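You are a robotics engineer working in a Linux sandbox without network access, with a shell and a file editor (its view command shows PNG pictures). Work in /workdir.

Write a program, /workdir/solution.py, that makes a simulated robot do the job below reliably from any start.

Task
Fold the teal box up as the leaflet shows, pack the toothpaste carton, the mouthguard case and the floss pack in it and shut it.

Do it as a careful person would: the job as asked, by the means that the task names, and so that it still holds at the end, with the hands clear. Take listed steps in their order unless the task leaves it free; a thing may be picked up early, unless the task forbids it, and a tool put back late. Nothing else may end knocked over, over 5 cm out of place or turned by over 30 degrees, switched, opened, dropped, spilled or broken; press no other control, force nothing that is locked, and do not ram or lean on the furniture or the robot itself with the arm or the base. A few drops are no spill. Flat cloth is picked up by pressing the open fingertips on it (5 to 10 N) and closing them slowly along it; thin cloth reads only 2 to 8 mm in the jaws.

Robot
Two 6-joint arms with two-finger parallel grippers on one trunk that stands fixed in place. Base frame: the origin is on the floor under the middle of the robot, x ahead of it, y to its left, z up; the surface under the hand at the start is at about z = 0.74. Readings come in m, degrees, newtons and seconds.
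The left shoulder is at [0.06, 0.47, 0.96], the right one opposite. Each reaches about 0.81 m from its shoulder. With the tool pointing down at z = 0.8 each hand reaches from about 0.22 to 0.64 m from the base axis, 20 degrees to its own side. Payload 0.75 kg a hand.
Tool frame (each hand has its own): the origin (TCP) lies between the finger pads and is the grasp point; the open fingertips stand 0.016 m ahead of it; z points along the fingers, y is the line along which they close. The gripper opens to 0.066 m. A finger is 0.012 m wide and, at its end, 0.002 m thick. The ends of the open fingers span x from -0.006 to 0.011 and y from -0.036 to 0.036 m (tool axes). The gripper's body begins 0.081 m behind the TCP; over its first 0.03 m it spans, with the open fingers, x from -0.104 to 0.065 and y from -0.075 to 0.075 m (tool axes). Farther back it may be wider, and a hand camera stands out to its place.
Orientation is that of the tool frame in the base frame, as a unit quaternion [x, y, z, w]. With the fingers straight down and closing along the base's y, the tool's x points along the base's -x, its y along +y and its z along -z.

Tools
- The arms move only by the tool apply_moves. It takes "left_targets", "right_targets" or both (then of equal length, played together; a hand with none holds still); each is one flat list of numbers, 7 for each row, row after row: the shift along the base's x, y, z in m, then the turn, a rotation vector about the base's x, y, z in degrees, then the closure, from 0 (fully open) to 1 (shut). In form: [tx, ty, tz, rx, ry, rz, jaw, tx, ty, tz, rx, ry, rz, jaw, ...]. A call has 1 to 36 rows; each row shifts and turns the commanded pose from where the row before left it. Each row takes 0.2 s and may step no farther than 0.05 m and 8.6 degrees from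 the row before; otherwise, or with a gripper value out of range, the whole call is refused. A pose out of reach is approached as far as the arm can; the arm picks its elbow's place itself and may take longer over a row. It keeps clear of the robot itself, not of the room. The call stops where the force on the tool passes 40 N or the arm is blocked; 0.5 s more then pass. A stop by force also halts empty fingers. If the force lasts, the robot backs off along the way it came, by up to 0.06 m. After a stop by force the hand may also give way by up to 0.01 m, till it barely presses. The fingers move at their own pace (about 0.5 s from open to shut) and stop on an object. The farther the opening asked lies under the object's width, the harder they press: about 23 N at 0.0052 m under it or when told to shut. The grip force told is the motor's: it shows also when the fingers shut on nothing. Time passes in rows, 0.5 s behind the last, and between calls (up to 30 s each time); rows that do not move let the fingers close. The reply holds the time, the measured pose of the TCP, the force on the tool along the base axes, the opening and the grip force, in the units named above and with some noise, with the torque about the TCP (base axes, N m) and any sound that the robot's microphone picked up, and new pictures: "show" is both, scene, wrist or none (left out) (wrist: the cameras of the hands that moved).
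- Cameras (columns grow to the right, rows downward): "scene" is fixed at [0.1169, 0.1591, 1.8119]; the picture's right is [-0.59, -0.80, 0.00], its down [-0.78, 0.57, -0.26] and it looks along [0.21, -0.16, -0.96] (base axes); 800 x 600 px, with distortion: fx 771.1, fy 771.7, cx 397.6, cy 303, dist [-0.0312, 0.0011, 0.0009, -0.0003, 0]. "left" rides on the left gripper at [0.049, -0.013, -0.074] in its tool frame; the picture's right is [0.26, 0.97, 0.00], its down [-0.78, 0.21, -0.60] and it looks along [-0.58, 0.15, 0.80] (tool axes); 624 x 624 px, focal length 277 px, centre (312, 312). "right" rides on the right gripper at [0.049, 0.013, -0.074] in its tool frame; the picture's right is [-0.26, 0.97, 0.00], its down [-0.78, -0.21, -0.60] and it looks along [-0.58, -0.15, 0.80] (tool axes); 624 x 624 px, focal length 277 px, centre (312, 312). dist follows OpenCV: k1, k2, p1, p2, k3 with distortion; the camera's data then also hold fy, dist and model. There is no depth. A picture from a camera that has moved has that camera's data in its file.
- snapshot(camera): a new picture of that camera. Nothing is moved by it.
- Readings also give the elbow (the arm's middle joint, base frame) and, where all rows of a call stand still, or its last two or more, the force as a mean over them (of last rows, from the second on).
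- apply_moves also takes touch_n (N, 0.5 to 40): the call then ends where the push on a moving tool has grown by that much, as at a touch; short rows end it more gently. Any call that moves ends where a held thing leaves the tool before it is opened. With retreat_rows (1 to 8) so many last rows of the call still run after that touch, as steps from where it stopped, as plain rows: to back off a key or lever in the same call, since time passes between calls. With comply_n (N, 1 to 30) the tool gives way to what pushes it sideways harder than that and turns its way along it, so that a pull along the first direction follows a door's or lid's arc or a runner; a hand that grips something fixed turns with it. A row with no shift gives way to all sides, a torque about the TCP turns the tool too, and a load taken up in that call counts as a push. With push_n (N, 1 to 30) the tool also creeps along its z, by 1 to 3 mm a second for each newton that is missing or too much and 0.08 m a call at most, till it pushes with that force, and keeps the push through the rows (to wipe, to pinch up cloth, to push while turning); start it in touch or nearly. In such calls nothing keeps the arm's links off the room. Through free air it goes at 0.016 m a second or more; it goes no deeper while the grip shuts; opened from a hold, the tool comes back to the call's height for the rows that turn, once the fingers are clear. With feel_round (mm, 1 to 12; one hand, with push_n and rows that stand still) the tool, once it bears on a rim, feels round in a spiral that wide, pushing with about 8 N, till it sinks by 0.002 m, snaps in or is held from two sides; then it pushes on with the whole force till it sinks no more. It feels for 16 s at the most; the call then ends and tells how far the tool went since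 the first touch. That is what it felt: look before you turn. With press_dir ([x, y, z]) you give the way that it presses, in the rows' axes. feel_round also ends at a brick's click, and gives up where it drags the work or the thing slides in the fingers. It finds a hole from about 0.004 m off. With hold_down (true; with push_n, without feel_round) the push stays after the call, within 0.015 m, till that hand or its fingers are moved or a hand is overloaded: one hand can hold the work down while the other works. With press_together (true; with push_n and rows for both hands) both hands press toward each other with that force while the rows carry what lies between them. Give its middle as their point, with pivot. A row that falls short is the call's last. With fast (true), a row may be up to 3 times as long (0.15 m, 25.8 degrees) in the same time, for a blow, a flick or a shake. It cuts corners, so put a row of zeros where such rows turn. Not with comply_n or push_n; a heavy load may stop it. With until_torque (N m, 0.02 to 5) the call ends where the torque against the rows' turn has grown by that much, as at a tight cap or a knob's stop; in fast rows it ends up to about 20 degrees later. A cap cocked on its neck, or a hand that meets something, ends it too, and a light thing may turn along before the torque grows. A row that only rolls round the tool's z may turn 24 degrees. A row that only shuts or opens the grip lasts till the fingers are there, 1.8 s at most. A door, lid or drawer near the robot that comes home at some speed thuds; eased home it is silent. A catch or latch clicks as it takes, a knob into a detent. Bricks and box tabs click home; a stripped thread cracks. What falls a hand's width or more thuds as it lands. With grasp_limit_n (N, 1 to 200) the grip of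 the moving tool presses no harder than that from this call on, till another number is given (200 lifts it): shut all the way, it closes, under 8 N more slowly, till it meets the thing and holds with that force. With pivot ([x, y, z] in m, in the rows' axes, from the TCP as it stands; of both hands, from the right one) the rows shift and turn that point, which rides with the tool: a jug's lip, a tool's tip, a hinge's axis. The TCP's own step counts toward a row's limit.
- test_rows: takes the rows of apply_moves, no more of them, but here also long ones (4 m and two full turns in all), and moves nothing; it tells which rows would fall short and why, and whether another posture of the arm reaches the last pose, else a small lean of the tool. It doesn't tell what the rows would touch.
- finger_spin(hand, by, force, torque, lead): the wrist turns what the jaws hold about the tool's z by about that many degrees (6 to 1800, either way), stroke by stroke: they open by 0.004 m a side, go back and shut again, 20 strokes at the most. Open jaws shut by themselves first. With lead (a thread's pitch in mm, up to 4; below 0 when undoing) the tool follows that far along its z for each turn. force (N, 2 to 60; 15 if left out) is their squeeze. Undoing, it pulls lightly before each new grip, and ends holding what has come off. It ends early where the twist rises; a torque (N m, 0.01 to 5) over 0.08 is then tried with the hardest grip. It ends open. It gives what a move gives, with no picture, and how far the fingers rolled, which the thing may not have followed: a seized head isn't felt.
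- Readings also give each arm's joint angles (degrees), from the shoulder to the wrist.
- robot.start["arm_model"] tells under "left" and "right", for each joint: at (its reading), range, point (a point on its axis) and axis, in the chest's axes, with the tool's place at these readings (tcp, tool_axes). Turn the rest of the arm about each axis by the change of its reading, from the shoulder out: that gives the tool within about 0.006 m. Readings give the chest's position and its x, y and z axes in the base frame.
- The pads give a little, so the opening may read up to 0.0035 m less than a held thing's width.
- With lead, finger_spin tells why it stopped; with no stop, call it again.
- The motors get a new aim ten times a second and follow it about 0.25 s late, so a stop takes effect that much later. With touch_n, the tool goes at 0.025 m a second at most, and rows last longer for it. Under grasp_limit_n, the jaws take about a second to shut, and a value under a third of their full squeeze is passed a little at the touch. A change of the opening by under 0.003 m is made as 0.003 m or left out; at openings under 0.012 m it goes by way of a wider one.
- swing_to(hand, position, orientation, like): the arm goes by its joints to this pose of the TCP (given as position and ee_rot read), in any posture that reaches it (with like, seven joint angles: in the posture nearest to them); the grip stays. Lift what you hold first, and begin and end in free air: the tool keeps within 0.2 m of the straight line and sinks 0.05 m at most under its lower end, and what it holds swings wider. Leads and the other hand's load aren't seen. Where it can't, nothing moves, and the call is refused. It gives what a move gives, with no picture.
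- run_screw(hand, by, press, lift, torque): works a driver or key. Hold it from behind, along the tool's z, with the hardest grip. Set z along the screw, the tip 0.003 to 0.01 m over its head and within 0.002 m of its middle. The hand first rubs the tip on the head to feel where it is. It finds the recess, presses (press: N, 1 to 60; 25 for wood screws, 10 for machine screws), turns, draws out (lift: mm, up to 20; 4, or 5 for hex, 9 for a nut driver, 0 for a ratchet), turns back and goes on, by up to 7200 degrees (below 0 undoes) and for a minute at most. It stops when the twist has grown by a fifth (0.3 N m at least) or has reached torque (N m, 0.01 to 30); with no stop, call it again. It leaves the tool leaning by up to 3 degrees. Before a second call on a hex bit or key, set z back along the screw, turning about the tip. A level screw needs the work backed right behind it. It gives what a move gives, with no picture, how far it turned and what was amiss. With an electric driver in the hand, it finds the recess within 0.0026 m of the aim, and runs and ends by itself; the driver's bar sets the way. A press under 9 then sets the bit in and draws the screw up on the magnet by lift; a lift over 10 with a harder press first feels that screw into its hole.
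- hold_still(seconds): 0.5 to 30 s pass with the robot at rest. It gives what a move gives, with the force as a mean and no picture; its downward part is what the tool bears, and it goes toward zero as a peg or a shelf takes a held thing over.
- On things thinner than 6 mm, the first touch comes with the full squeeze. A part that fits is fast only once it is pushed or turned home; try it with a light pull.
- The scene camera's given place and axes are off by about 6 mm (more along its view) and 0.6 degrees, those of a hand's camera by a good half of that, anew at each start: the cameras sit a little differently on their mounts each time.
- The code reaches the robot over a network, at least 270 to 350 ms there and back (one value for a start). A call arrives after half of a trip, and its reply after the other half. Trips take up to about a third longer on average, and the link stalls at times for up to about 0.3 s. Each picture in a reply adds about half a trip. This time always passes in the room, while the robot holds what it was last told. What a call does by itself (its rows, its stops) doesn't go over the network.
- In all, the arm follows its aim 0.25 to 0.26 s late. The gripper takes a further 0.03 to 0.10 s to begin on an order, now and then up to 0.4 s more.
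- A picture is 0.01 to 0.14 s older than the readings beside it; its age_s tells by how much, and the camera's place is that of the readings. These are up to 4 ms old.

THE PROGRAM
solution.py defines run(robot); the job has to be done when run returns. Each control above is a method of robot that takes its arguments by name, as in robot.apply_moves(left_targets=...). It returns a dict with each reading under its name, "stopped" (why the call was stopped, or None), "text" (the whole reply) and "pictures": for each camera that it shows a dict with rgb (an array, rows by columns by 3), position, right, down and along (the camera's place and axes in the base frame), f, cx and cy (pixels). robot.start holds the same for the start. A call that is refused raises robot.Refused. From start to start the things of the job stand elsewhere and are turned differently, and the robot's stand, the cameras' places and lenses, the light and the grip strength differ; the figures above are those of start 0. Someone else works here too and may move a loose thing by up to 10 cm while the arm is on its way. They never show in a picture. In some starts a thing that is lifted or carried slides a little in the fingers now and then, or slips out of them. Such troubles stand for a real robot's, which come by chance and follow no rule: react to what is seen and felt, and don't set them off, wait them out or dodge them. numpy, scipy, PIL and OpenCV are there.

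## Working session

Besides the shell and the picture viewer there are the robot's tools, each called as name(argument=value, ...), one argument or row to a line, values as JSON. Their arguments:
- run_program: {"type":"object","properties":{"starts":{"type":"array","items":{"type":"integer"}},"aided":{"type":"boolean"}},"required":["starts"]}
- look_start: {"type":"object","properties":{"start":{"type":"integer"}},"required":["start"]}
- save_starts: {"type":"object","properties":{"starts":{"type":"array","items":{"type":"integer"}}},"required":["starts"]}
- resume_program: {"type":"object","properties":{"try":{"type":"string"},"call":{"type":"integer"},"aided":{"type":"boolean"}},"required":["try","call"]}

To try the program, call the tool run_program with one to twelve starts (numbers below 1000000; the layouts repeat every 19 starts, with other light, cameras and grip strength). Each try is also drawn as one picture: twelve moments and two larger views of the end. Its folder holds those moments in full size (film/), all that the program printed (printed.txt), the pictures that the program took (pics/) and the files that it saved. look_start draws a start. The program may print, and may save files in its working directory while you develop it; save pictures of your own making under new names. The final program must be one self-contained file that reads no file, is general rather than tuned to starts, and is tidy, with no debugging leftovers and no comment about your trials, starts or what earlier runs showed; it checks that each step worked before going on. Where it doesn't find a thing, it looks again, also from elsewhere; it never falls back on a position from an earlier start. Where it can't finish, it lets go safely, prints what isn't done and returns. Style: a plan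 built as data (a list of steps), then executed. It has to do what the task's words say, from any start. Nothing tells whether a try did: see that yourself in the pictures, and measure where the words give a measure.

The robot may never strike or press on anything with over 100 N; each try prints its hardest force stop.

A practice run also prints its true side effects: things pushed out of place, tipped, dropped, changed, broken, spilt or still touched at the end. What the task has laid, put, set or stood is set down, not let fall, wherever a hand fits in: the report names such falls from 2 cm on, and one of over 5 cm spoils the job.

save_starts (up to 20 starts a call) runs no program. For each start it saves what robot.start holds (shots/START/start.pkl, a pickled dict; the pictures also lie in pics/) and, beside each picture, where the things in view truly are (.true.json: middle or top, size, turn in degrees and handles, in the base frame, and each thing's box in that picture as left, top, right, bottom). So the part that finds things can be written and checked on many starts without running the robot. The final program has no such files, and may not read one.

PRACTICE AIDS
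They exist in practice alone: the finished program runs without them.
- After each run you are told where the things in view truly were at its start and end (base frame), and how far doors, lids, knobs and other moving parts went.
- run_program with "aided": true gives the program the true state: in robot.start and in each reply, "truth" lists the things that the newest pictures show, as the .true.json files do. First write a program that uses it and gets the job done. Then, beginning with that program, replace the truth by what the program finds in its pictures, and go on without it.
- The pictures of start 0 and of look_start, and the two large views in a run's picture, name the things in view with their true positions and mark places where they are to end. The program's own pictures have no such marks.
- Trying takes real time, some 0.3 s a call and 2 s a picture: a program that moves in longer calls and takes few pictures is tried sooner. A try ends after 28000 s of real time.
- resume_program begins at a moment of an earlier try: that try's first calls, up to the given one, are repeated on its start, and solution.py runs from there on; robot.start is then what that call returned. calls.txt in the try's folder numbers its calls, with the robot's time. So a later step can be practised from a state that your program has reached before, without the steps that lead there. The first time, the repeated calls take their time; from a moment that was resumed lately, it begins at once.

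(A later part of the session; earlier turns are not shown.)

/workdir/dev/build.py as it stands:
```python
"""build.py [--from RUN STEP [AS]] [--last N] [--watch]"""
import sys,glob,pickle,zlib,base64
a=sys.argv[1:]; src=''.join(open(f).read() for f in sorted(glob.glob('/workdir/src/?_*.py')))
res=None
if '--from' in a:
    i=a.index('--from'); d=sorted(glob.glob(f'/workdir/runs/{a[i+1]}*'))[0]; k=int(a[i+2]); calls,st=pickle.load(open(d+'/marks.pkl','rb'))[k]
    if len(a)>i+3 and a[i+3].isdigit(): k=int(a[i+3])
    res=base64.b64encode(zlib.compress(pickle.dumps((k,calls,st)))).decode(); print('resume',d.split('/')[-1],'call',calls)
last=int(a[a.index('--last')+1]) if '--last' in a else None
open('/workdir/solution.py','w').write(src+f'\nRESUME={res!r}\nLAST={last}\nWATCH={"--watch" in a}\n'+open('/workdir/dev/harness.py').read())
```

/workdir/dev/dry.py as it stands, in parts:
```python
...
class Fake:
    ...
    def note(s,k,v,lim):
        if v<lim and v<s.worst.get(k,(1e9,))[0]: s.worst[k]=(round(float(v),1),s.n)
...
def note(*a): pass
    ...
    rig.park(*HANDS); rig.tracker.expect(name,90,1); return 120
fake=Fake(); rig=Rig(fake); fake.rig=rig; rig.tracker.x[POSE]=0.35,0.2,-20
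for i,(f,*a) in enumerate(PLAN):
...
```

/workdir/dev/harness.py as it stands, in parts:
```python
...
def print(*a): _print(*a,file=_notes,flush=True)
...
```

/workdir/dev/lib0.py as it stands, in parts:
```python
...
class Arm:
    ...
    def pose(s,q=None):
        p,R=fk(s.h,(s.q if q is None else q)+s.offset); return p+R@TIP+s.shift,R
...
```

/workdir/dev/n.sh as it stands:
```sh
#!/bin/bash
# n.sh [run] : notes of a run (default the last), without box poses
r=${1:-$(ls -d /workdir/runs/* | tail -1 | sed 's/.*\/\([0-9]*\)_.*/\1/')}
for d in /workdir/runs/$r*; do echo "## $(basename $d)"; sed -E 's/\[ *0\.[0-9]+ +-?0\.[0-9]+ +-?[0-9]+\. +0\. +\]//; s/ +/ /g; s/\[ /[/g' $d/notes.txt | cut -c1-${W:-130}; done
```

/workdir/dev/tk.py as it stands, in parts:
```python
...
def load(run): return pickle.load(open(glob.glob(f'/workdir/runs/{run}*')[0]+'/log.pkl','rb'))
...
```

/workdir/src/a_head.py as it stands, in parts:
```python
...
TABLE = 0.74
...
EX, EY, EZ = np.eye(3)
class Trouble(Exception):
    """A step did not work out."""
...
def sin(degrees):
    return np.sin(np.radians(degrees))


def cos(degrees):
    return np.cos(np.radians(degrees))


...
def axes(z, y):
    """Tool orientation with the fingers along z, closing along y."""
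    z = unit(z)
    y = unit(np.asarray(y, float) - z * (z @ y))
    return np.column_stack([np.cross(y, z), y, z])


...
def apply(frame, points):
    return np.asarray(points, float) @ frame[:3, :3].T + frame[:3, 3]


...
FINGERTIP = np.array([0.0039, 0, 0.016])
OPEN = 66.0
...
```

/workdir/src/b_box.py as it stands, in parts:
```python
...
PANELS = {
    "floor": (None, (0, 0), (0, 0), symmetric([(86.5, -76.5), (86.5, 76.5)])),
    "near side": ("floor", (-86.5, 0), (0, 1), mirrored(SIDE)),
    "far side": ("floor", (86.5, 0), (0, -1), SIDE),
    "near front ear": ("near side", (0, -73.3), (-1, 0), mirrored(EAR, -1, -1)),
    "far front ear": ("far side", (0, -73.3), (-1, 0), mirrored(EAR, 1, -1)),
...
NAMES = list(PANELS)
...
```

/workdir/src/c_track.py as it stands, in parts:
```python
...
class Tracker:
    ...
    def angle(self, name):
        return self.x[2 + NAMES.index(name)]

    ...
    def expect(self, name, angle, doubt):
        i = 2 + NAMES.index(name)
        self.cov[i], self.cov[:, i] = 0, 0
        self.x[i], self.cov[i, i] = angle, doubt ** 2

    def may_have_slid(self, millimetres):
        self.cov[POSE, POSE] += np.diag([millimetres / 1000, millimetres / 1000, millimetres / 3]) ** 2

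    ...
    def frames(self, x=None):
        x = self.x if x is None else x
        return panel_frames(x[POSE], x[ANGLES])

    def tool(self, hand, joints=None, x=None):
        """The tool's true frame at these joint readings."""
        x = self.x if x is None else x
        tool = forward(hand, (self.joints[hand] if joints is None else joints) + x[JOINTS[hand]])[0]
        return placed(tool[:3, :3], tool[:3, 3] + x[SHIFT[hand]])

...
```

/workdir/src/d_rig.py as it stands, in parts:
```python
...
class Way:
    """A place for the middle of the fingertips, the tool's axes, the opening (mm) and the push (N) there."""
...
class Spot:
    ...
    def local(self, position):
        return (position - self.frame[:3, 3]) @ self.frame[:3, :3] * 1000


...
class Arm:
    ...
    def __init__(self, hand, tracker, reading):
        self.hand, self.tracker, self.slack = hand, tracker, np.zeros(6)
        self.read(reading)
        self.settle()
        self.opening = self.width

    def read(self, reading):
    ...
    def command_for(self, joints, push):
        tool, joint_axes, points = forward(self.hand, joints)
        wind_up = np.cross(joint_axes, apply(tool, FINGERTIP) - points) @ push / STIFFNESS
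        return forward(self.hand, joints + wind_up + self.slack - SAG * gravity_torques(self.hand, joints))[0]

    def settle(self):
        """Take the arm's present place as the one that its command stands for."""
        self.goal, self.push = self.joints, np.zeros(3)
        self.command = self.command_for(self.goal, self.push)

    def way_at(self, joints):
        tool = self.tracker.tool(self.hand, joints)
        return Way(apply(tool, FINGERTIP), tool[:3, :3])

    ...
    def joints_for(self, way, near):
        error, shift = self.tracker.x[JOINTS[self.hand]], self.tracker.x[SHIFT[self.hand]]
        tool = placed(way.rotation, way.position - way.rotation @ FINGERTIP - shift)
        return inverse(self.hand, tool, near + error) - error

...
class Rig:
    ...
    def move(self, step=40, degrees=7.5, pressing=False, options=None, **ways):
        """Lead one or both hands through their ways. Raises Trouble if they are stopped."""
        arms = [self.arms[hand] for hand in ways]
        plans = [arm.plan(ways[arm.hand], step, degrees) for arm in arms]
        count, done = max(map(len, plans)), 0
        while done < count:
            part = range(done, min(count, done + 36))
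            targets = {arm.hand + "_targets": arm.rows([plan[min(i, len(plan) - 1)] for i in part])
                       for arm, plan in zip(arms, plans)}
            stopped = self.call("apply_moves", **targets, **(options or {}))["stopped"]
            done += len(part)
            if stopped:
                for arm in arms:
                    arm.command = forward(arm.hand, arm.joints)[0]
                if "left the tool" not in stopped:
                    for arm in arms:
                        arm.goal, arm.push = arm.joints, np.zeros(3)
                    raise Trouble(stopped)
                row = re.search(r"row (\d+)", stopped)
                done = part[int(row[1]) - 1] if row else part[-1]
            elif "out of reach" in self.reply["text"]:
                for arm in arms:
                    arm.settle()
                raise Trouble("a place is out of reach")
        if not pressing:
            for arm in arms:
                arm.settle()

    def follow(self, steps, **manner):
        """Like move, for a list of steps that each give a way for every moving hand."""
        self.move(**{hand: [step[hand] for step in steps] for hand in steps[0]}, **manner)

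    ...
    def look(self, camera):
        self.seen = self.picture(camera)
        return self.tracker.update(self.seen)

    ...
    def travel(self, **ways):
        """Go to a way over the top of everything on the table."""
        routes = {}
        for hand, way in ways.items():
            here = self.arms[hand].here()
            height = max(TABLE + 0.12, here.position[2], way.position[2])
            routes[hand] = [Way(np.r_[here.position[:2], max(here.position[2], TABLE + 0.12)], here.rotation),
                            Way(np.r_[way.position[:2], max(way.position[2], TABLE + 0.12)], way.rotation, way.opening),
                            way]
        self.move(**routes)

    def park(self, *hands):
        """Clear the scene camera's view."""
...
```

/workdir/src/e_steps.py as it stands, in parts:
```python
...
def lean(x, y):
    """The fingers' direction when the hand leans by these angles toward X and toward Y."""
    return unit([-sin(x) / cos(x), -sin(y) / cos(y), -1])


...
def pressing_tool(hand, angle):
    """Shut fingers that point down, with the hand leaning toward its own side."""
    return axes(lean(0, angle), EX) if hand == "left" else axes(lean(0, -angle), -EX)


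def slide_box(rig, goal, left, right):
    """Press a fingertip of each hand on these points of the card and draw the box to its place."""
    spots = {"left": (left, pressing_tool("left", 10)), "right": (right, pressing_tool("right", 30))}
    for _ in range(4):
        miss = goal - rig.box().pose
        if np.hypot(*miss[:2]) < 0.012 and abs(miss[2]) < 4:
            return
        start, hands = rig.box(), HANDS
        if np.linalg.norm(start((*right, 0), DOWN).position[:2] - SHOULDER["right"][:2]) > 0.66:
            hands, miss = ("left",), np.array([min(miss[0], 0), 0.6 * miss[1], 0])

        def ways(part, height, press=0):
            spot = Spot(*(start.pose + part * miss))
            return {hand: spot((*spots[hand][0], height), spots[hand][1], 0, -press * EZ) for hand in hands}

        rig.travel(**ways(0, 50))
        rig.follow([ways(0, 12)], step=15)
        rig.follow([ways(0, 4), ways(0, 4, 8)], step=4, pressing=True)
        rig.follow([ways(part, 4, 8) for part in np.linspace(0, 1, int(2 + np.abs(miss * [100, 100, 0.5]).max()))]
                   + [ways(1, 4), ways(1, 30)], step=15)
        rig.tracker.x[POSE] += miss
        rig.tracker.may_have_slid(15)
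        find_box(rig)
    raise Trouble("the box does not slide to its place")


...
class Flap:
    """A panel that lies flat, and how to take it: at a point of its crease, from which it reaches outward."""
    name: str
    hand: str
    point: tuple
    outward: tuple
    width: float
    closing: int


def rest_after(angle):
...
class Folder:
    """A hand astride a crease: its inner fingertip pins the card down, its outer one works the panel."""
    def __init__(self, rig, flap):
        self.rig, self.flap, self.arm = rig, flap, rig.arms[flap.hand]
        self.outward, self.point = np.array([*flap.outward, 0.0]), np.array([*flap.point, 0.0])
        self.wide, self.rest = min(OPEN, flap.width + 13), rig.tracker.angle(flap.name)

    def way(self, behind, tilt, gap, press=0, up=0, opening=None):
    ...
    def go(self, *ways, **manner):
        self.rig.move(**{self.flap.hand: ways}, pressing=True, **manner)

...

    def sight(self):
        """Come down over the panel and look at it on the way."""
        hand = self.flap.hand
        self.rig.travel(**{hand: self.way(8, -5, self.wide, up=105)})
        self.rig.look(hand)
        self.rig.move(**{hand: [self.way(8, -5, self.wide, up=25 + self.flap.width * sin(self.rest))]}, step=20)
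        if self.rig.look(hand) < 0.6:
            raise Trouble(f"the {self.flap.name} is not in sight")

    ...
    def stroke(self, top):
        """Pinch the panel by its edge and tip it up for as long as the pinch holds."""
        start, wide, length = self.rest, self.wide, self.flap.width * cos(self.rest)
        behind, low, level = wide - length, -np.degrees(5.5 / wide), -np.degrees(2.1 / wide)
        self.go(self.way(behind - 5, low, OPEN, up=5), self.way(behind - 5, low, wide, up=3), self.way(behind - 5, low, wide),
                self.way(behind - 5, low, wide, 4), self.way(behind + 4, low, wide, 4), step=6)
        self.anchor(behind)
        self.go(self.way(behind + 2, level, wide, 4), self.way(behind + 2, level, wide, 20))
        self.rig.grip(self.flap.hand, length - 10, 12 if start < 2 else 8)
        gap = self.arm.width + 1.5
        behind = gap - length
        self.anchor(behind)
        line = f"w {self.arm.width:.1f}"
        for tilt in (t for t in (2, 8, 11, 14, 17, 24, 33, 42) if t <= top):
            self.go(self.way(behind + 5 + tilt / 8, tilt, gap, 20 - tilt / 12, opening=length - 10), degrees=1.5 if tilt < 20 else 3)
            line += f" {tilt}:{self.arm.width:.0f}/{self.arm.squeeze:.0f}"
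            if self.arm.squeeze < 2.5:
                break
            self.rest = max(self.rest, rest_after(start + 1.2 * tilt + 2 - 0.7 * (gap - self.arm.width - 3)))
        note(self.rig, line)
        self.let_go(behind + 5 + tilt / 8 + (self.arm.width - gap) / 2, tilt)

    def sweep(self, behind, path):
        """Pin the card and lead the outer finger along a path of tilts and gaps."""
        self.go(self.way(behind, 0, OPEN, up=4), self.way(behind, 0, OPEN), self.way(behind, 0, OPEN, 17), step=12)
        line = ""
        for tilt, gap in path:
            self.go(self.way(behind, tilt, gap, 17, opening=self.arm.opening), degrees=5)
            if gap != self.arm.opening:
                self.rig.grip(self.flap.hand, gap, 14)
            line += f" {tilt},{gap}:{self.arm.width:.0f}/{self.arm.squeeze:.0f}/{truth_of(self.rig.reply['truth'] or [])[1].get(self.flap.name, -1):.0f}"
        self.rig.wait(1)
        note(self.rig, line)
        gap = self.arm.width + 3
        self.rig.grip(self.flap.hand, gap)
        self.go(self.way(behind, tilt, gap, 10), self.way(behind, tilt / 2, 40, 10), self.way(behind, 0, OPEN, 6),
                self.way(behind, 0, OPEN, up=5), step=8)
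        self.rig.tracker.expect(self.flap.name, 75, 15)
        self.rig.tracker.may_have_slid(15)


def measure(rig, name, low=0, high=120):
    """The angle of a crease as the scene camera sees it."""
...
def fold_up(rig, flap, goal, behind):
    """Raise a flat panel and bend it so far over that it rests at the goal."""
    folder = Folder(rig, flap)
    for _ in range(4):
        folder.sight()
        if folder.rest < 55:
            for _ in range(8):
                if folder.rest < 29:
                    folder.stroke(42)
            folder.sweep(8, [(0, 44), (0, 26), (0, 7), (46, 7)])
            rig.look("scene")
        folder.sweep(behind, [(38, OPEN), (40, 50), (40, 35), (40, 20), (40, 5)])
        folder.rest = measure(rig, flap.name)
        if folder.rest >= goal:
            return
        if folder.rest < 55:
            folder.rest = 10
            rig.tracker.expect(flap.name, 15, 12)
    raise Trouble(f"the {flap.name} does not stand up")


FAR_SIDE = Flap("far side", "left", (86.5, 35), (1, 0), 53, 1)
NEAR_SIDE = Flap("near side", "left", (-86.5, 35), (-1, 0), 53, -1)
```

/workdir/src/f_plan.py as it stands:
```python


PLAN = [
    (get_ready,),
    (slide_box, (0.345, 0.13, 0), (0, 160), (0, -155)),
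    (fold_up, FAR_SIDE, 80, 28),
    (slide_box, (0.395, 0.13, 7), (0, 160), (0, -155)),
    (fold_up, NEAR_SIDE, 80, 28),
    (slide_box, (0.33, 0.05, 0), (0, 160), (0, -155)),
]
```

View /workdir/v/a.png

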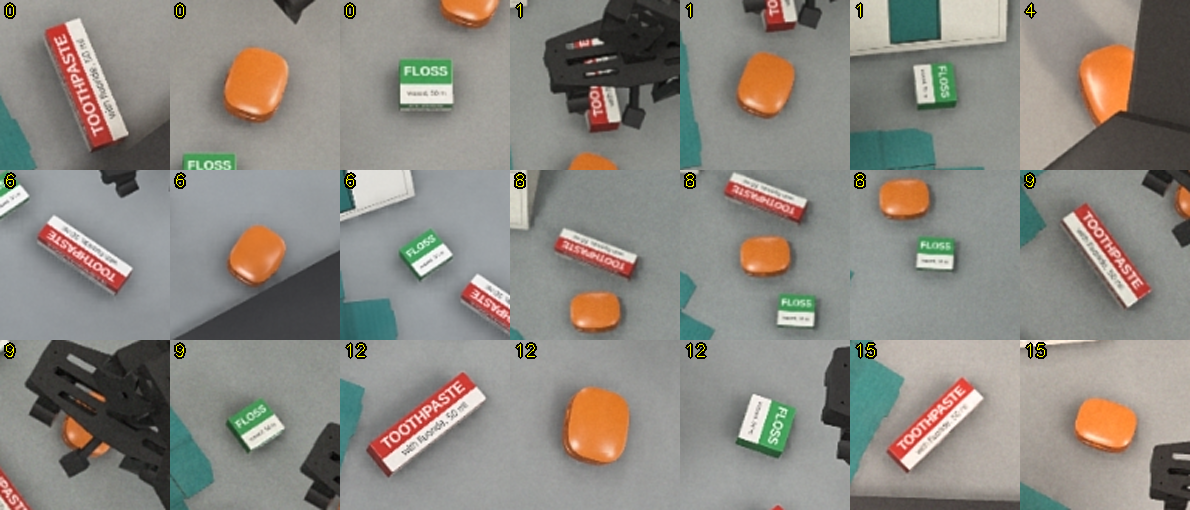

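View /workdir/start0/pics/000_right.png

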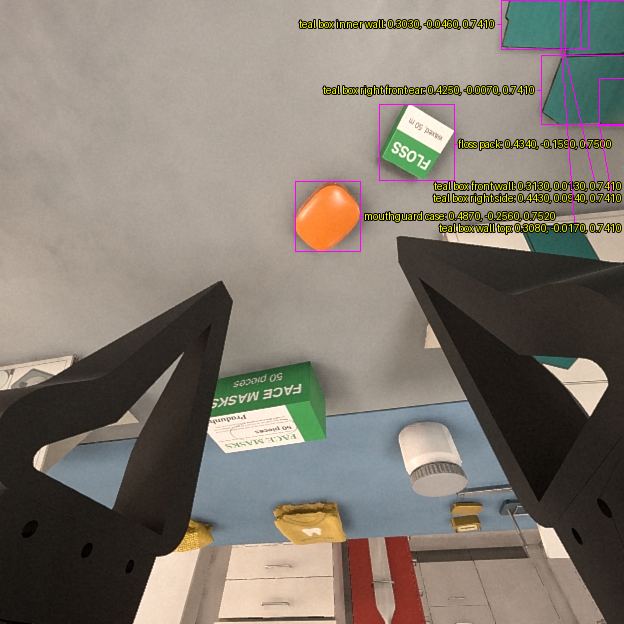

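```bash
cd /workdir; python3 - <<'E'
import re
p='src/d_rig.py'; s=open(p).read()
s=s.replace('''        self.hand, self.tracker, self.slack = hand, tracker, np.zeros(6)
''','''        self.hand, self.tracker, self.slack, self.rise = hand, tracker, np.zeros(6), 0
''')
s=s.replace('''        self.goal, self.push = self.joints, np.zeros(3)
        self.command = self.command_for(self.goal, self.push)
''','''        self.goal, self.push, self.rise = self.joints, np.zeros(3), 0
        self.command = self.command_for(self.goal, self.push)
''')
s=s.replace("return Way(apply(tool, FINGERTIP), tool[:3, :3])","return Way(apply(tool, FINGERTIP) - self.rise * EZ, tool[:3, :3])")
s=s.replace("way.position - way.rotation @ FINGERTIP - shift)","way.position + self.rise * EZ - way.rotation @ FINGERTIP - shift)")
s=s.replace('''            elif "out of reach" in self.reply["text"]:
                for arm in arms:
                    arm.settle()
                raise Trouble("a place is out of reach")
''','''            elif any(float(metres) > 0.006 or float(angle) > 6 for metres, angle in
                     re.findall(r"short by ([\\d.]+) m and ([\\d.]+) degrees", self.reply["text"])):
                for arm in arms:
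                    arm.settle()
                raise Trouble("a place is out of reach")
''')
s=s.replace('''    def follow(self''','''    def press(self, **ways):
        """Bear down with each way's push, finding the true height of what lies under the fingers by feel."""
        for _ in range(5):
            self.move(step=4, pressing=True, **{hand: [way] for hand, way in ways.items()})
            misses = {hand: self.arms[hand].here().position[2] - way.position[2] for hand, way in ways.items()}
            note(self, "press " + " ".join(f"{m*1000:.1f}/{self.arms[h].force[2]:.0f}" for h, m in misses.items()))
            if max(map(abs, misses.values())) < 0.0015:
                return
            for hand, miss in misses.items():
                self.arms[hand].rise += miss
        raise Trouble("the card is not under the fingers")

    def follow(self''')
s=s.replace('''            height = max(TABLE + 0.12, here.position[2], way.position[2])
''','')
open(p,'w').write(s)

p='src/e_steps.py'; s=open(p).read()
s=s.replace('''        rig.follow([ways(0, 4), ways(0, 4, 8)], step=4, pressing=True)
        rig.follow([ways(part, 4, 8) for part in np.linspace(0, 1, int(2 + np.abs(miss * [100, 100, 0.5]).max()))]
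                   + [ways(1, 4), ways(1, 30)], step=15)
''','''        rig.press(**ways(0, 4, 6))
        rig.follow([ways(part, 4, 6) for part in np.linspace(0, 1, int(2 + np.abs(miss * [120, 120, 0.6]).max()))]
                   + [ways(1, 4), ways(1, 30)], step=15)
''')
s=s.replace('''    width: float
    closing: int
''','''    width: float
    closing: int
    heel: float = 13
''')
s=s.replace('''        self.wide, self.rest = min(OPEN, flap.width + 13), rig.tracker.angle(flap.name)
''','''        self.wide, self.rest = min(OPEN, flap.width + flap.heel), rig.tracker.angle(flap.name)
        self.home = rig.box().pose
''')
s=s.replace('''    def sight(self):''','''    def draw_home(self, *place):
        """Undo the blank's creep by drawing it back under the inner fingertip."""
        self.go(self.way(*place, 8))
        creep = self.rig.box().pose[:2] - self.home[:2]
        if np.hypot(*creep) > 0.008:
            self.rig.tracker.x[:2] -= creep
            self.go(self.way(*place, 8), step=6)

    def sight(self):''')
s=s.replace('''        self.go(self.way(behind + 2, level, wide, 4), self.way(behind + 2, level, wide, 20))
''','''        self.go(self.way(behind + 2, level, wide, 4))
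        self.draw_home(behind + 2, level, wide)
        self.go(self.way(behind + 2, level, wide, 20))
''')
s=s.replace('''        self.go(self.way(behind, 0, OPEN, up=4), self.way(behind, 0, OPEN), self.way(behind, 0, OPEN, 17), step=12)
''','''        self.go(self.way(behind, 3, OPEN, up=4), step=12)
        self.rig.press(**{self.flap.hand: self.way(behind, 3, OPEN, 8)})
        self.draw_home(behind, 3, OPEN)
''')
s=s.replace("self.go(self.way(behind, tilt, gap, 17, opening=self.arm.opening), degrees=5)","self.go(self.way(behind, tilt, gap, 15, opening=self.arm.opening), degrees=5)")
s=s.replace('''                self.way(behind, 0, OPEN, up=5), step=8)
        self.rig.tracker.expect(self.flap.name, 75, 15)''','''                self.way(behind, 0, OPEN, up=5), step=8)
        self.arm.settle()
        self.rig.tracker.expect(self.flap.name, 75, 15)''')
s=s.replace('''            folder.sweep(8, [(0, 44), (0, 26), (0, 7), (46, 7)])
            rig.look("scene")
        folder.sweep(behind, [(38, OPEN), (40, 50), (40, 35), (40, 20), (40, 5)])
''','''            folder.sweep(12, [(3, OPEN), (3, 44), (12, 30), (35, 20), (44, 12), (44, 5)])
            rig.look("scene")
        folder.sweep(behind, [(15, OPEN), (20, 45), (35, 30), (42, 18), (42, 5)])
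''')
s+='''

def hold_down(rig, hand, point, tool, press=10):
    """Pin the card with shut fingers until let_up."""
    box = rig.box()
    rig.travel(**{hand: box((*point, 70), tool, 0)})
    rig.look(hand)
    box = rig.box()
    rig.move(step=15, **{hand: [box((*point, 12), tool, 0)]})
    rig.press(**{hand: box((*point, 4), tool, 0, -press * EZ)})


def let_up(rig, hand):
    here = rig.arms[hand].here()
    rig.move(step=15, **{hand: [here, Way(here.position + 0.03 * EZ, here.rotation)]})


def push_ear(rig, hand, name, goal):
    """Lead shut fingertips round the ear's crease, along its outer face."""
    tracker, index = rig.tracker, NAMES.index(name)
    sx, sy = np.sign(PANELS[name][3][0])

    def way(angle, up=0):
        x = tracker.x.copy()
        x[2 + index] = angle
        point = rig.box().local(apply(tracker.frames(x)[index], np.array([sx * 110, sy * 118, -8]) / 1000))
        inward = np.interp(angle, (70, 150), (0, 22))
        return rig.box()(point + up * EZ, axes(lean(-sx * inward, sy * 22), sy * EX), 0)

    start = tracker.angle(name) - 20
    rig.travel(**{hand: way(start, 90)})
    rig.look(hand)
    rig.move(**{hand: [way(start, 45)]})
    if rig.look(hand) < 0.6:
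        raise Trouble(f"the {name} is not in sight")
    rig.move(step=12, pressing=True, **{hand: [way(angle) for angle in np.linspace(start, goal, 15)]})
    note(rig, f"pushed {name}")
    rig.move(step=20, **{hand: [way(angle) for angle in np.linspace(goal, 70, 4)] + [way(70, 50)]})
    tracker.expect(name, 88, 12)


def fold_ears(rig, end):
    pusher, holder, point = ("right", "left", (0, 200)) if end == "front" else ("left", "right", (0, -165))
    names = [f"{side} {end} ear" for side in ("far", "near")]
    for attempt in range(4):
        todo = [name for name in names if rig.tracker.angle(name) < 78]
        if not todo:
            return
        hold_down(rig, holder, point, pressing_tool(holder, 25))
        for name in todo:
            push_ear(rig, pusher, name, 152 + 6 * attempt)
        let_up(rig, holder)
        rig.tracker.may_have_slid(5)
        for name in todo:
            measure(rig, name, 0, 130)
    raise Trouble(f"the {end} ears do not stay in")


INNER_WALL = Flap("inner wall", "right", (0, -136.4), (0, -1), 50.3, -1, heel=4)


def lift_inner_wall(rig):
    folder = Folder(rig, INNER_WALL)
    folder.sight()
    for _ in range(8):
        if folder.rest < 22:
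            folder.stroke(33)
    rig.park("right")


def roll_front_wall(rig):
    def way(y, z, gap, slant):
        across = np.array([0, cos(slant), sin(slant)])
        return rig.box()(np.array([0, y, z]) + across * gap / 2, axes(lean(0, -slant), across), gap)

    hold_down(rig, "left", (0, 15), axes(lean(0, 35), EY), 14)
    rig.travel(right=way(-205, 60, 0, 45))
    rig.look("right")
    for place in ROLL:
        rig.move(step=10, degrees=5, pressing=True, right=[way(*place)])
        note(rig, f"{place} w={rig.arms['right'].width:.0f} F={rig.arms['right'].force.round()}")


ROLL = [(-205, 10, 0, 45), (-172, 10, 0, 45), (-155, 24, 0, 45), (-135, 42, 0, 45), (-112, 48, 0, 45), (-95, 46, 0, 45),
        (-80, 42, 0, 45), (-80, 42, 25, 45), (-80, 42, 48, 45), (-80, 42, 44, 25), (-80, 32, 40, 15)]
'''
open(p,'w').write(s)
open('src/f_plan.py','w').write('''

PLAN = [
    (get_ready,),
    (slide_box, (0.345, 0.13, 0), (0, 160), (0, -155)),
    (fold_up, FAR_SIDE, 74, 28),
    (slide_box, (0.39, 0.13, 7), (0, 160), (0, -155)),
    (fold_up, NEAR_SIDE, 74, 28),
    (slide_box, (0.35, 0.06, 0), (0, 160), (0, -155)),
    (fold_ears, "front"),
    (fold_ears, "back"),
    (lift_inner_wall,),
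    (roll_front_wall,),
]
''')
p='dev/dry.py'; s=open(p).read()
s=s.replace("fake=Fake();","Rig.press=lambda s,**w: s.move(step=4,pressing=True,**{h:[v] for h,v in w.items()})\nfake=Fake();")
open(p,'w').write(s)
E
python3 dev/dry.py
```

```text
0 get_ready t=4 {}
1 slide_box t=19 {}
2 fold_up t=117 {}
3 slide_box t=131 {}
4 fold_up t=227 {'l plate': (9.4, 3), 'l far side': (4.0, 62), 'l far back ear': (7.2, 65)}
5 slide_box t=242 {}
6 fold_ears t=277 {'r plate': (7.5, 10)}
7 fold_ears t=312 {'l sing': (10.9, 6), 'l plate': (7.5, 10)}
8 lift_inner_wall t=366 {'r q2': (1.7, 15)}
9 roll_front_wall t=394 {'hands': (30.8, 15)}
```

```bash
cd /workdir; sed -i 's/(0.35, 0.06, 0)/(0.36, 0.045, 0)/' src/f_plan.py; python3 dev/dry.py | tail -4; python3 dev/build.py --last 8; python3 - <<'E'
import json,glob
for s in range(19):
    T={}
    for f in glob.glob(f'/workdir/shots/{s}/pics/*.true.json'):
        for t in json.load(open(f)): T[t['name']]=t
    print(s,*[(n[:2],*T[n]['centre'][:2],int(T[n]['yaw'])) if n in T else None for n in('toothpaste carton','mouthguard case','floss pack')])
E
```

```text
6 fold_ears t=277 {'r plate': (7.5, 10)}
7 fold_ears t=312 {'l plate': (7.5, 10)}
8 lift_inner_wall t=367 {}
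9 roll_front_wall t=395 {'hands': (30.8, 15)}
Traceback (most recent call last):
  File "<stdin>", line 5, in <module>
TypeError: string indices must be integers, not 'str'
```

run_program(
  starts=[0,17,12],
  aided=true,
)

```text
start 0: the program ran to its end; ended at 264 s after 141 calls; force stops 0; side effects: none; picture: runs/032_start0/film.png
truly, at the start (base frame, m): teal box middle [0.332, 0.114, 0.741], turned -10.0 degrees; toothpaste carton middle [0.253, -0.136, 0.753], turned -16.0 degrees; teal box inside top [0.332, 0.116, 0.743], turned -10.0 degrees; mouthguard case middle [0.487, -0.256, 0.752], turned 124.0 degrees; floss pack middle [0.434, -0.159, 0.75], turned -126.0 degrees; teal box back wall middle [0.35, 0.216, 0.741], turned to -0.0 degrees (shut 90.0, open 0.0); teal box front wall middle [0.313, 0.013, 0.741], turned to -0.0 degrees (shut 90.0, open 0.0); teal box left side middle [0.22, 0.134, 0.741], turned to -0.0 degrees (shut 90.0, open 0.0); teal box right side middle [0.443, 0.094, 0.741], turned to -0.0 degrees (shut 90.0, open 0.0); teal box wall top middle [0.308, -0.017, 0.741], turned to -0.0 degrees (shut 90.0, open 0.0); teal box left back ear middle [0.239, 0.235, 0.741], turned to 0.0 degrees (shut 90.0, open 0.0); teal box right back ear middle [0.461, 0.195, 0.741], turned to 0.0 degrees (shut 90.0, open 0.0); teal box left front ear middle [0.202, 0.034, 0.741], turned to -0.0 degrees (shut 90.0, open 0.0); teal box right front ear middle [0.425, -0.007, 0.741], turned to -0.0 degrees (shut 90.0, open 0.0); teal box inner wall middle [0.303, -0.046, 0.741], turned to -0.0 degrees (shut 90.0, open 0.0); teal box lid middle [0.367, 0.313, 0.741], turned to 0.0 degrees (shut 90.0, open 0.0)
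truly, at the end (base frame, m): teal box middle [0.371, 0.12, 0.742], turned 4.0 degrees; toothpaste carton middle [0.253, -0.136, 0.753], turned -16.0 degrees; teal box inside top [0.371, 0.122, 0.743], turned 4.0 degrees; mouthguard case middle [0.487, -0.256, 0.752], turned 124.0 degrees; floss pack middle [0.434, -0.159, 0.75], turned -126.0 degrees; teal box left side middle [0.259, 0.113, 0.746], turned to 8.7 degrees (shut 90.0, open 0.0); teal box left back ear middle [0.252, 0.215, 0.746], turned to 0.0 degrees (shut 90.0, open 0.0); teal box left front ear middle [0.265, 0.01, 0.746], turned to 0.0 degrees (shut 90.0, open 0.0); teal box back wall middle [0.365, 0.223, 0.742], turned to 0.0 degrees (shut 90.0, open 0.0); teal box front wall middle [0.378, 0.017, 0.742], turned to 0.0 degrees (shut 90.0, open 0.0); teal box left lid wing middle [0.256, 0.318, 0.742], turned to 0.2 degrees (shut 90.0, open 0.0); teal box wall top middle [0.379, -0.013, 0.742], turned to -0.0 degrees (shut 90.0, open 0.0); teal box right side middle [0.46, 0.125, 0.768], turned to 85.0 degrees (shut 90.0, open 0.0); teal box lid middle [0.359, 0.321, 0.741], turned to -0.0 degrees (shut 90.0, open 0.0); teal box right back ear middle [0.456, 0.228, 0.768], turned to -4.4 degrees (shut 90.0, open 0.0); teal box inner wall middle [0.381, -0.042, 0.742], turned to 0.0 degrees (shut 90.0, open 0.0)
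truly, parts that move: teal box back wall turns from 90 (shut) to 0 (open) degrees: -0 at the start, -0 to 0.1 on the way, 0 at the end; teal box front wall turns from 90 (shut) to 0 (open) degrees: -0 at the start, -0 to 0.1 on the way, 0 at the end; teal box left side turns from 90 (shut) to 0 (open) degrees: -0 at the start, -0 to 26.1 on the way, 8.7 at the end; teal box right side turns from 90 (shut) to 0 (open) degrees: -0 at the start, -0 to 144.6 on the way, 85 at the end; teal box wall top turns from 90 (shut) to 0 (open) degrees: -0 at the start, -0.1 to -0 on the way, -0 at the end; teal box left back ear turns from 90 (shut) to 0 (open) degrees: 0 at the start, 0 to 0 on the way, 0 at the end; teal box right back ear turns from 90 (shut) to 0 (open) degrees: 0 at the start, -18.3 to 0 on the way, -4.4 at the end; teal box left front ear turns from 90 (shut) to 0 (open) degrees: -0 at the start, -0 to -0 on the way, 0 at the end

start 17: the program ran to its end; ended at 65 s after 34 calls; force stops 1, the hardest at 40 N; side effects: none; picture: runs/032_start17/film.png
truly, at the start (base frame, m): teal box middle [0.3, 0.05, 0.741], turned 7.0 degrees; toothpaste carton middle [0.227, -0.228, 0.753], turned 95.0 degrees; teal box inside top [0.3, 0.051, 0.743], turned 7.0 degrees; mouthguard case middle [0.385, -0.273, 0.752], turned -102.0 degrees; floss pack middle [0.417, -0.183, 0.75], turned -33.0 degrees; teal box right side middle [0.412, 0.064, 0.741], turned to -0.0 degrees (shut 90.0, open 0.0); teal box front wall middle [0.313, -0.053, 0.741], turned to -0.0 degrees (shut 90.0, open 0.0); teal box right front ear middle [0.425, -0.038, 0.741], turned to -0.0 degrees (shut 90.0, open 0.0); teal box back wall middle [0.287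, 0.152, 0.741], turned to -0.0 degrees (shut 90.0, open 0.0); teal box right back ear middle [0.399, 0.166, 0.741], turned to 0.0 degrees (shut 90.0, open 0.0); teal box wall top middle [0.317, -0.082, 0.741], turned to -0.0 degrees (shut 90.0, open 0.0); teal box left side middle [0.188, 0.035, 0.741], turned to -0.0 degrees (shut 90.0, open 0.0); teal box inner wall middle [0.321, -0.112, 0.741], turned to -0.0 degrees (shut 90.0, open 0.0); teal box left front ear middle [0.201, -0.066, 0.741], turned to -0.0 degrees (shut 90.0, open 0.0); teal box left back ear middle [0.175, 0.137, 0.741], turned to 0.0 degrees (shut 90.0, open 0.0); teal box lid middle [0.275, 0.249, 0.741], turned to 0.0 degrees (shut 90.0, open 0.0)
truly, at the end (base frame, m): teal box middle [0.324, 0.124, 0.742], turned 4.0 degrees; toothpaste carton middle [0.227, -0.228, 0.753], turned 95.0 degrees; teal box inside top [0.323, 0.125, 0.743], turned 4.0 degrees; mouthguard case middle [0.385, -0.273, 0.752], turned -102.0 degrees; floss pack middle [0.417, -0.183, 0.75], turned -33.0 degrees; teal box right side middle [0.436, 0.132, 0.745], turned to 8.0 degrees (shut 90.0, open 0.0); teal box right back ear middle [0.428, 0.234, 0.745], turned to 0.0 degrees (shut 90.0, open 0.0); teal box back wall middle [0.316, 0.227, 0.741], turned to -0.0 degrees (shut 90.0, open 0.0); teal box right front ear middle [0.443, 0.03, 0.745], turned to 0.0 degrees (shut 90.0, open 0.0); teal box right lid wing middle [0.411, 0.335, 0.742], turned to 0.0 degrees (shut 90.0, open 0.0); teal box front wall middle [0.331, 0.021, 0.742], turned to 0.0 degrees (shut 90.0, open 0.0); teal box wall top middle [0.333, -0.009, 0.742], turned to -0.0 degrees (shut 90.0, open 0.0); teal box lid middle [0.309, 0.325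, 0.741], turned to 0.0 degrees (shut 90.0, open 0.0); teal box left side middle [0.211, 0.115, 0.742], turned to 0.0 degrees (shut 90.0, open 0.0); teal box inner wall middle [0.335, -0.038, 0.742], turned to 0.0 degrees (shut 90.0, open 0.0); teal box left back ear middle [0.203, 0.218, 0.742], turned to 0.0 degrees (shut 90.0, open 0.0)
truly, parts that move: teal box right side turns from 90 (shut) to 0 (open) degrees: -0 at the start, -0 to 23.4 on the way, 8 at the end; teal box front wall turns from 90 (shut) to 0 (open) degrees: -0 at the start, -0 to 0.1 on the way, 0 at the end; teal box right front ear turns from 90 (shut) to 0 (open) degrees: -0 at the start, -0 to -0 on the way, 0 at the end; teal box back wall turns from 90 (shut) to 0 (open) degrees: -0 at the start, -0 to -0 on the way, -0 at the end; teal box right back ear turns from 90 (shut) to 0 (open) degrees: 0 at the start, 0 to 0 on the way, 0 at the end; teal box wall top turns from 90 (shut) to 0 (open) degrees: -0 at the start, -0 to -0 on the way, -0 at the end; teal box left side turns from 90 (shut) to 0 (open) degrees: -0 at the start, -0 to -0 on the way, 0 at the end; teal box inner wall turns from 90 (shut) to 0 (open) degrees: -0 at the start, -0 to -0 on the way, 0 at the end

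start 12: the program ran to its end; ended at 382 s after 217 calls; force stops 1, the hardest at 40 N; side effects: none; picture: runs/032_start12/film.png
truly, at the start (base frame, m): teal box middle [0.291, 0.146, 0.741], turned -8.0 degrees; toothpaste carton middle [0.318, -0.112, 0.753], turned -42.0 degrees; teal box inside top [0.291, 0.147, 0.743], turned -8.0 degrees; mouthguard case middle [0.308, -0.273, 0.752], turned 175.0 degrees; floss pack middle [0.458, -0.119, 0.75], turned 171.0 degrees; teal box right side middle [0.403, 0.131, 0.741], turned to -0.0 degrees (shut 90.0, open 0.0); teal box front wall middle [0.277, 0.043, 0.741], turned to -0.0 degrees (shut 90.0, open 0.0); teal box right front ear middle [0.39, 0.029, 0.741], turned to -0.0 degrees (shut 90.0, open 0.0); teal box wall top middle [0.273, 0.014, 0.741], turned to -0.0 degrees (shut 90.0, open 0.0); teal box back wall middle [0.305, 0.248, 0.741], turned to -0.0 degrees (shut 90.0, open 0.0); teal box inner wall middle [0.27, -0.015, 0.741], turned to -0.0 degrees (shut 90.0, open 0.0); teal box right back ear middle [0.417, 0.232, 0.741], turned to 0.0 degrees (shut 90.0, open 0.0); teal box left side middle [0.179, 0.161, 0.741], turned to -0.0 degrees (shut 90.0, open 0.0); teal box left back ear middle [0.193, 0.262, 0.741], turned to 0.0 degrees (shut 90.0, open 0.0); teal box lid middle [0.318, 0.345, 0.741], turned to 0.0 degrees (shut 90.0, open 0.0); teal box right lid wing middle [0.42, 0.335, 0.741], turned to 0.0 degrees (shut 90.0, open 0.0)
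truly, at the end (base frame, m): teal box middle [0.395, 0.125, 0.742], turned 4.0 degrees; toothpaste carton middle [0.319, -0.115, 0.753], turned -41.0 degrees; mouthguard case middle [0.308, -0.273, 0.752], turned 175.0 degrees; floss pack middle [0.458, -0.119, 0.75], turned 171.0 degrees; teal box left side middle [0.286, 0.117, 0.755], turned to 30.2 degrees (shut 90.0, open 0.0); teal box left back ear middle [0.279, 0.219, 0.755], turned to 0.1 degrees (shut 90.0, open 0.0); teal box back wall middle [0.388, 0.228, 0.742], turned to 0.0 degrees (shut 90.0, open 0.0); teal box left front ear middle [0.293, 0.015, 0.755], turned to 0.2 degrees (shut 90.0, open 0.0); teal box front wall middle [0.402, 0.022, 0.742], turned to 0.3 degrees (shut 90.0, open 0.0); teal box left lid wing middle [0.279, 0.321, 0.742], turned to 0.1 degrees (shut 90.0, open 0.0); teal box right side middle [0.485, 0.131, 0.768], turned to 82.4 degrees (shut 90.0, open 0.0); teal box wall top middle [0.405, -0.008, 0.742], turned to -0.0 degrees (shut 90.0, open 0.0); teal box lid middle [0.381, 0.325, 0.742], turned to -0.0 degrees (shut 90.0, open 0.0); teal box inner wall middle [0.407, -0.038, 0.742], turned to 0.0 degrees (shut 90.0, open 0.0); teal box right front ear middle [0.492, 0.029, 0.768], turned to -0.6 degrees (shut 90.0, open 0.0); teal box right lid wing middle [0.483, 0.336, 0.742], turned to 0.1 degrees (shut 90.0, open 0.0)
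truly, parts that move: teal box right side turns from 90 (shut) to 0 (open) degrees: -0 at the start, -0 to 143.9 on the way, 82.4 at the end; teal box front wall turns from 90 (shut) to 0 (open) degrees: -0 at the start, -0 to 0.3 on the way, 0.3 at the end; teal box right front ear turns from 90 (shut) to 0 (open) degrees: -0 at the start, -15.2 to -0 on the way, -0.6 at the end; teal box wall top turns from 90 (shut) to 0 (open) degrees: -0 at the start, -0.1 to -0 on the way, -0 at the end; teal box back wall turns from 90 (shut) to 0 (open) degrees: -0 at the start, -0 to 0.1 on the way, 0 at the end; teal box inner wall turns from 90 (shut) to 0 (open) degrees: -0 at the start, -0 to 0.1 on the way, 0 at the end; teal box right back ear turns from 90 (shut) to 0 (open) degrees: 0 at the start, -15.4 to 0 on the way, -0.8 at the end; teal box left side turns from 90 (shut) to 0 (open) degrees: -0 at the start, -0 to 58.1 on the way, 30.2 at the end
```

```bash
cd /workdir; W=150 dev/n.sh 032 | grep -v 'File\|ok=super\|raise \|Traceback'
```

```text
## 032_start0
== 0 get_ready call 0 t=0.0
== 1 slide_box call 3 t=None
 6 press 0.0/22 -0.0/14 
== 2 fold_up call 9 t=None
 23 w 63.7 2:64/11 8:63/12 11:63/11 14:63/10 17:43/0 fs=3
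 26 see scene 1.00 d[8.3 10.1 -0.3] fs=3(6)
 27 rest 6 fs=3
 40 w 64.4 2:64/7 8:64/7 11:63/7 14:63/6 17:63/6 24:61/6 33:57/4 42:44/0 fs=17
 43 see scene 1.00 d[8.1 10.2 -0.5] fs=17(21)
 44 rest 21 fs=17
 58 w 64.2 2:63/7 8:62/6 11:62/7 14:61/7 17:60/6 24:56/6 33:47/6 42:46/7 fs=62
 61 see scene 0.99 d[8.3 10.2 -0.6] fs=56(33)
 62 rest 33 fs=31
 64 press -0.9/18 fs=31
71 STOP stopped in row 1 (left hand): the held thing left the tool; the commanded pose is now the measured one
72 STOP stopped in row 1 (left hand): the held thing left the tool; the commanded pose is now the measured one
 79 3,66.0:66/0/31 3,44:46/3/37 12,30:30/1/64 35,20:19/1/100 44,12:11/0/118 44,5:6/3/124 fs=124
 82 see scene 1.00 d[8.2 10.2 -0.9] fs=70(75)
 84 press -1.0/20 fs=69
 96 15,66.0:66/0/69 20,45:45/0/86 35,30:29/0/114 42,18:17/4/136 42,5:9/10/144 fs=145 ffe=-18 fbe=-18
 100 see scene 1.00 d[8.7 10. -0.7] fs=85(75) ffe=-4(0) fbe=-4(0)
 100 measured far side 85.0 fs=85 ffe=-4 fbe=-4
== 3 slide_box call 100 t=None
 103 press -0.5/20 -0.6/17 fs=85 ffe=-4 fbe=-4
 106 see scene 0.99 d[8.4 9.9 -0.2] fs=85 ffe=-4(0) fbe=-4(0)
== 4 fold_up call 106 t=None
 108 see left 0.99 d[7.9 9.8 -0.1] fs=85 ffe=-4(0) fbe=-4(0)
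 110 see left 0.99 d[7.8 9.6 -0.1] fs=85 ffe=-4(0) fbe=-4(0)
 119 w 63.0 2:63/10 8:62/11 11:62/11 14:45/0 ns=2 fs=85 ffe=-4 fbe=-4
 122 see scene 0.99 d[7.5 10.4 -0.6] ns=2 fs=85 ffe=-4(0) fbe=-4(-0)
 123 rest 4 ns=2 fs=85 ffe=-4 fbe=-4
124 REACH row 4 (row 4: the arm would meet the robot's body; short by 0.004 m and 0.0 degrees)
125 REACH row 1 (row 1: the arm would meet the robot's body; short by 0.006 m and 3.0 degrees)
126 REACH row 1 (row 1: the arm would meet the robot's body; short by 0.005 m and 1.0 degrees)
 136 w 57.9 2:53/7 8:53/6 11:53/7 14:53/6 17:52/6 24:51/6 33:42/0 ns=9 fs=85 ffe=-4 fbe=-4
 139 see scene 0.99 d[8.2 10.1 -0.9] ns=9(13) fs=85 ffe=-4(-0) fbe=-4(-0)
 140 rest 13 ns=9 fs=85 ffe=-4 fbe=-4
141 REACH row 2 (row 2: the arm would meet the robot's body; short by 0.007 m and 1.0 degrees)
<run_path>.Trouble: a place is out of reach
## 032_start12
== 0 get_ready call 0 t=0.0
== 1 slide_box call 3 t=None
 6 press -1.9/13 5.1/20 
 7 press -0.1/24 0.6/-3 
== 2 fold_up call 10 t=None
 25 w 65.5 2:65/11 8:65/10 11:64/10 14:64/10 17:64/10 24:43/0 fs=6
 28 see scene 0.99 d[4.8 2.4 -0.2] fs=6(8)
 29 rest 8 fs=6
 42 w 65.5 2:65/6 8:65/6 11:64/8 14:64/7 17:64/5 24:62/6 33:57/3 42:49/7 fs=44
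 45 see scene 0.99 d[5.3 2.5 0. ] fs=20(25)
 46 rest 25 fs=20
 59 w 65.0 2:64/7 8:63/6 11:62/8 14:61/6 17:60/6 24:56/6 33:46/2 fs=54
 62 see scene 0.97 d[6.1 2.8 -0.6] fs=47(26)
 63 rest 26 fs=31
 73 w 63.7 2:58/6 8:47/4 11:40/5 14:38/2 fs=76
 76 see scene 0.99 d[5.8 2.5 -0.7] fs=38(26)
 77 rest 26 fs=38
 86 w 63.4 2:54/5 8:40/4 11:38/2 fs=74
 89 see scene 0.99 d[6.4 3. -0.4] fs=39(26)
 90 rest 26 fs=39
 97 w 62.1 2:52/2 fs=49
 100 see scene 0.99 d[6.1 2. -0.2] fs=39(26)
 101 rest 26 fs=39
 110 w 63.7 2:53/3 8:40/4 11:40/2 fs=73
 113 see scene 0.99 d[6.2 2.8 -0.1] fs=39(26)
 114 rest 26 fs=39
 124 w 63.7 2:52/4 8:40/4 11:38/3 14:38/1 fs=78
 127 see scene 0.99 d[6.5 2.5 0. ] fs=42(26)
 128 rest 26 fs=42
 130 press -0.7/20 fs=42
 144 3,66.0:66/0/42 3,44:45/3/48 12,30:31/2/72 35,20:19/0/106 44,12:11/0/122 44,5:4/0/133 fs=133
 149 press -1.1/20 fs=75
 161 15,66.0:66/0/74 20,45:44/0/86 35,30:31/0/112 42,18:17/2/136 42,5:14/9/141 fs=144 ffe=-15 fbe=-15
 165 see scene 0.99 d[7. 1.9 -0.3] fs=83(75)
 165 measured far side 85.0 fs=83
== 3 slide_box call 165 t=None
 168 press -0.6/23 4.4/23 fs=83
 169 press 0.1/24 0.5/-2 fs=83
== 4 fold_up call 172 t=None
 187 w 61.4 2:61/11 8:61/10 11:61/11 14:60/10 17:60/10 24:44/0 ns=6 fs=83
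 190 see scene 1.00 d[6.9 2.8 0.1] ns=6(8) fs=83
 191 rest 8 ns=6 fs=83
 204 w 61.6 2:61/7 8:61/5 11:61/7 14:60/7 17:60/6 24:59/8 33:57/6 42:56/5 ns=58 fs=83
 207 see scene 0.99 d[6.8 2. -0.2] ns=27(30) fs=83
 208 rest 30 ns=27 fs=83
 210 press -0.4/18 ns=27 fs=83
217 STOP stopped in row 5 (left hand): the force on the tool passed its limit at 40 N (the readings are from after the stop); the commanded pose is no
<run_path>.Trouble: stopped in row 5 (left hand): the force on the tool passed its limit at 40 N (the readings are from after the stop); the commanded
## 032_start17
== 0 get_ready call 0 t=0.0
== 1 slide_box call 3 t=None
 6 press -1.9/16 0.4/17 
 7 press -0.0/18 0.0/12 
== 2 fold_up call 10 t=None
 25 w 65.5 2:65/11 8:65/11 11:64/10 14:64/11 17:64/11 24:43/0 fs=8
 29 rest 8 fs=8
34 STOP stopped in row 2 (left hand): the force on the tool passed its limit at 40 N (the readings are from after the stop); the commanded pose is now
<run_path>.Trouble: stopped in row 2 (left hand): the force on the tool passed its limit at 40 N (the readings are from after the stop); the commanded
```

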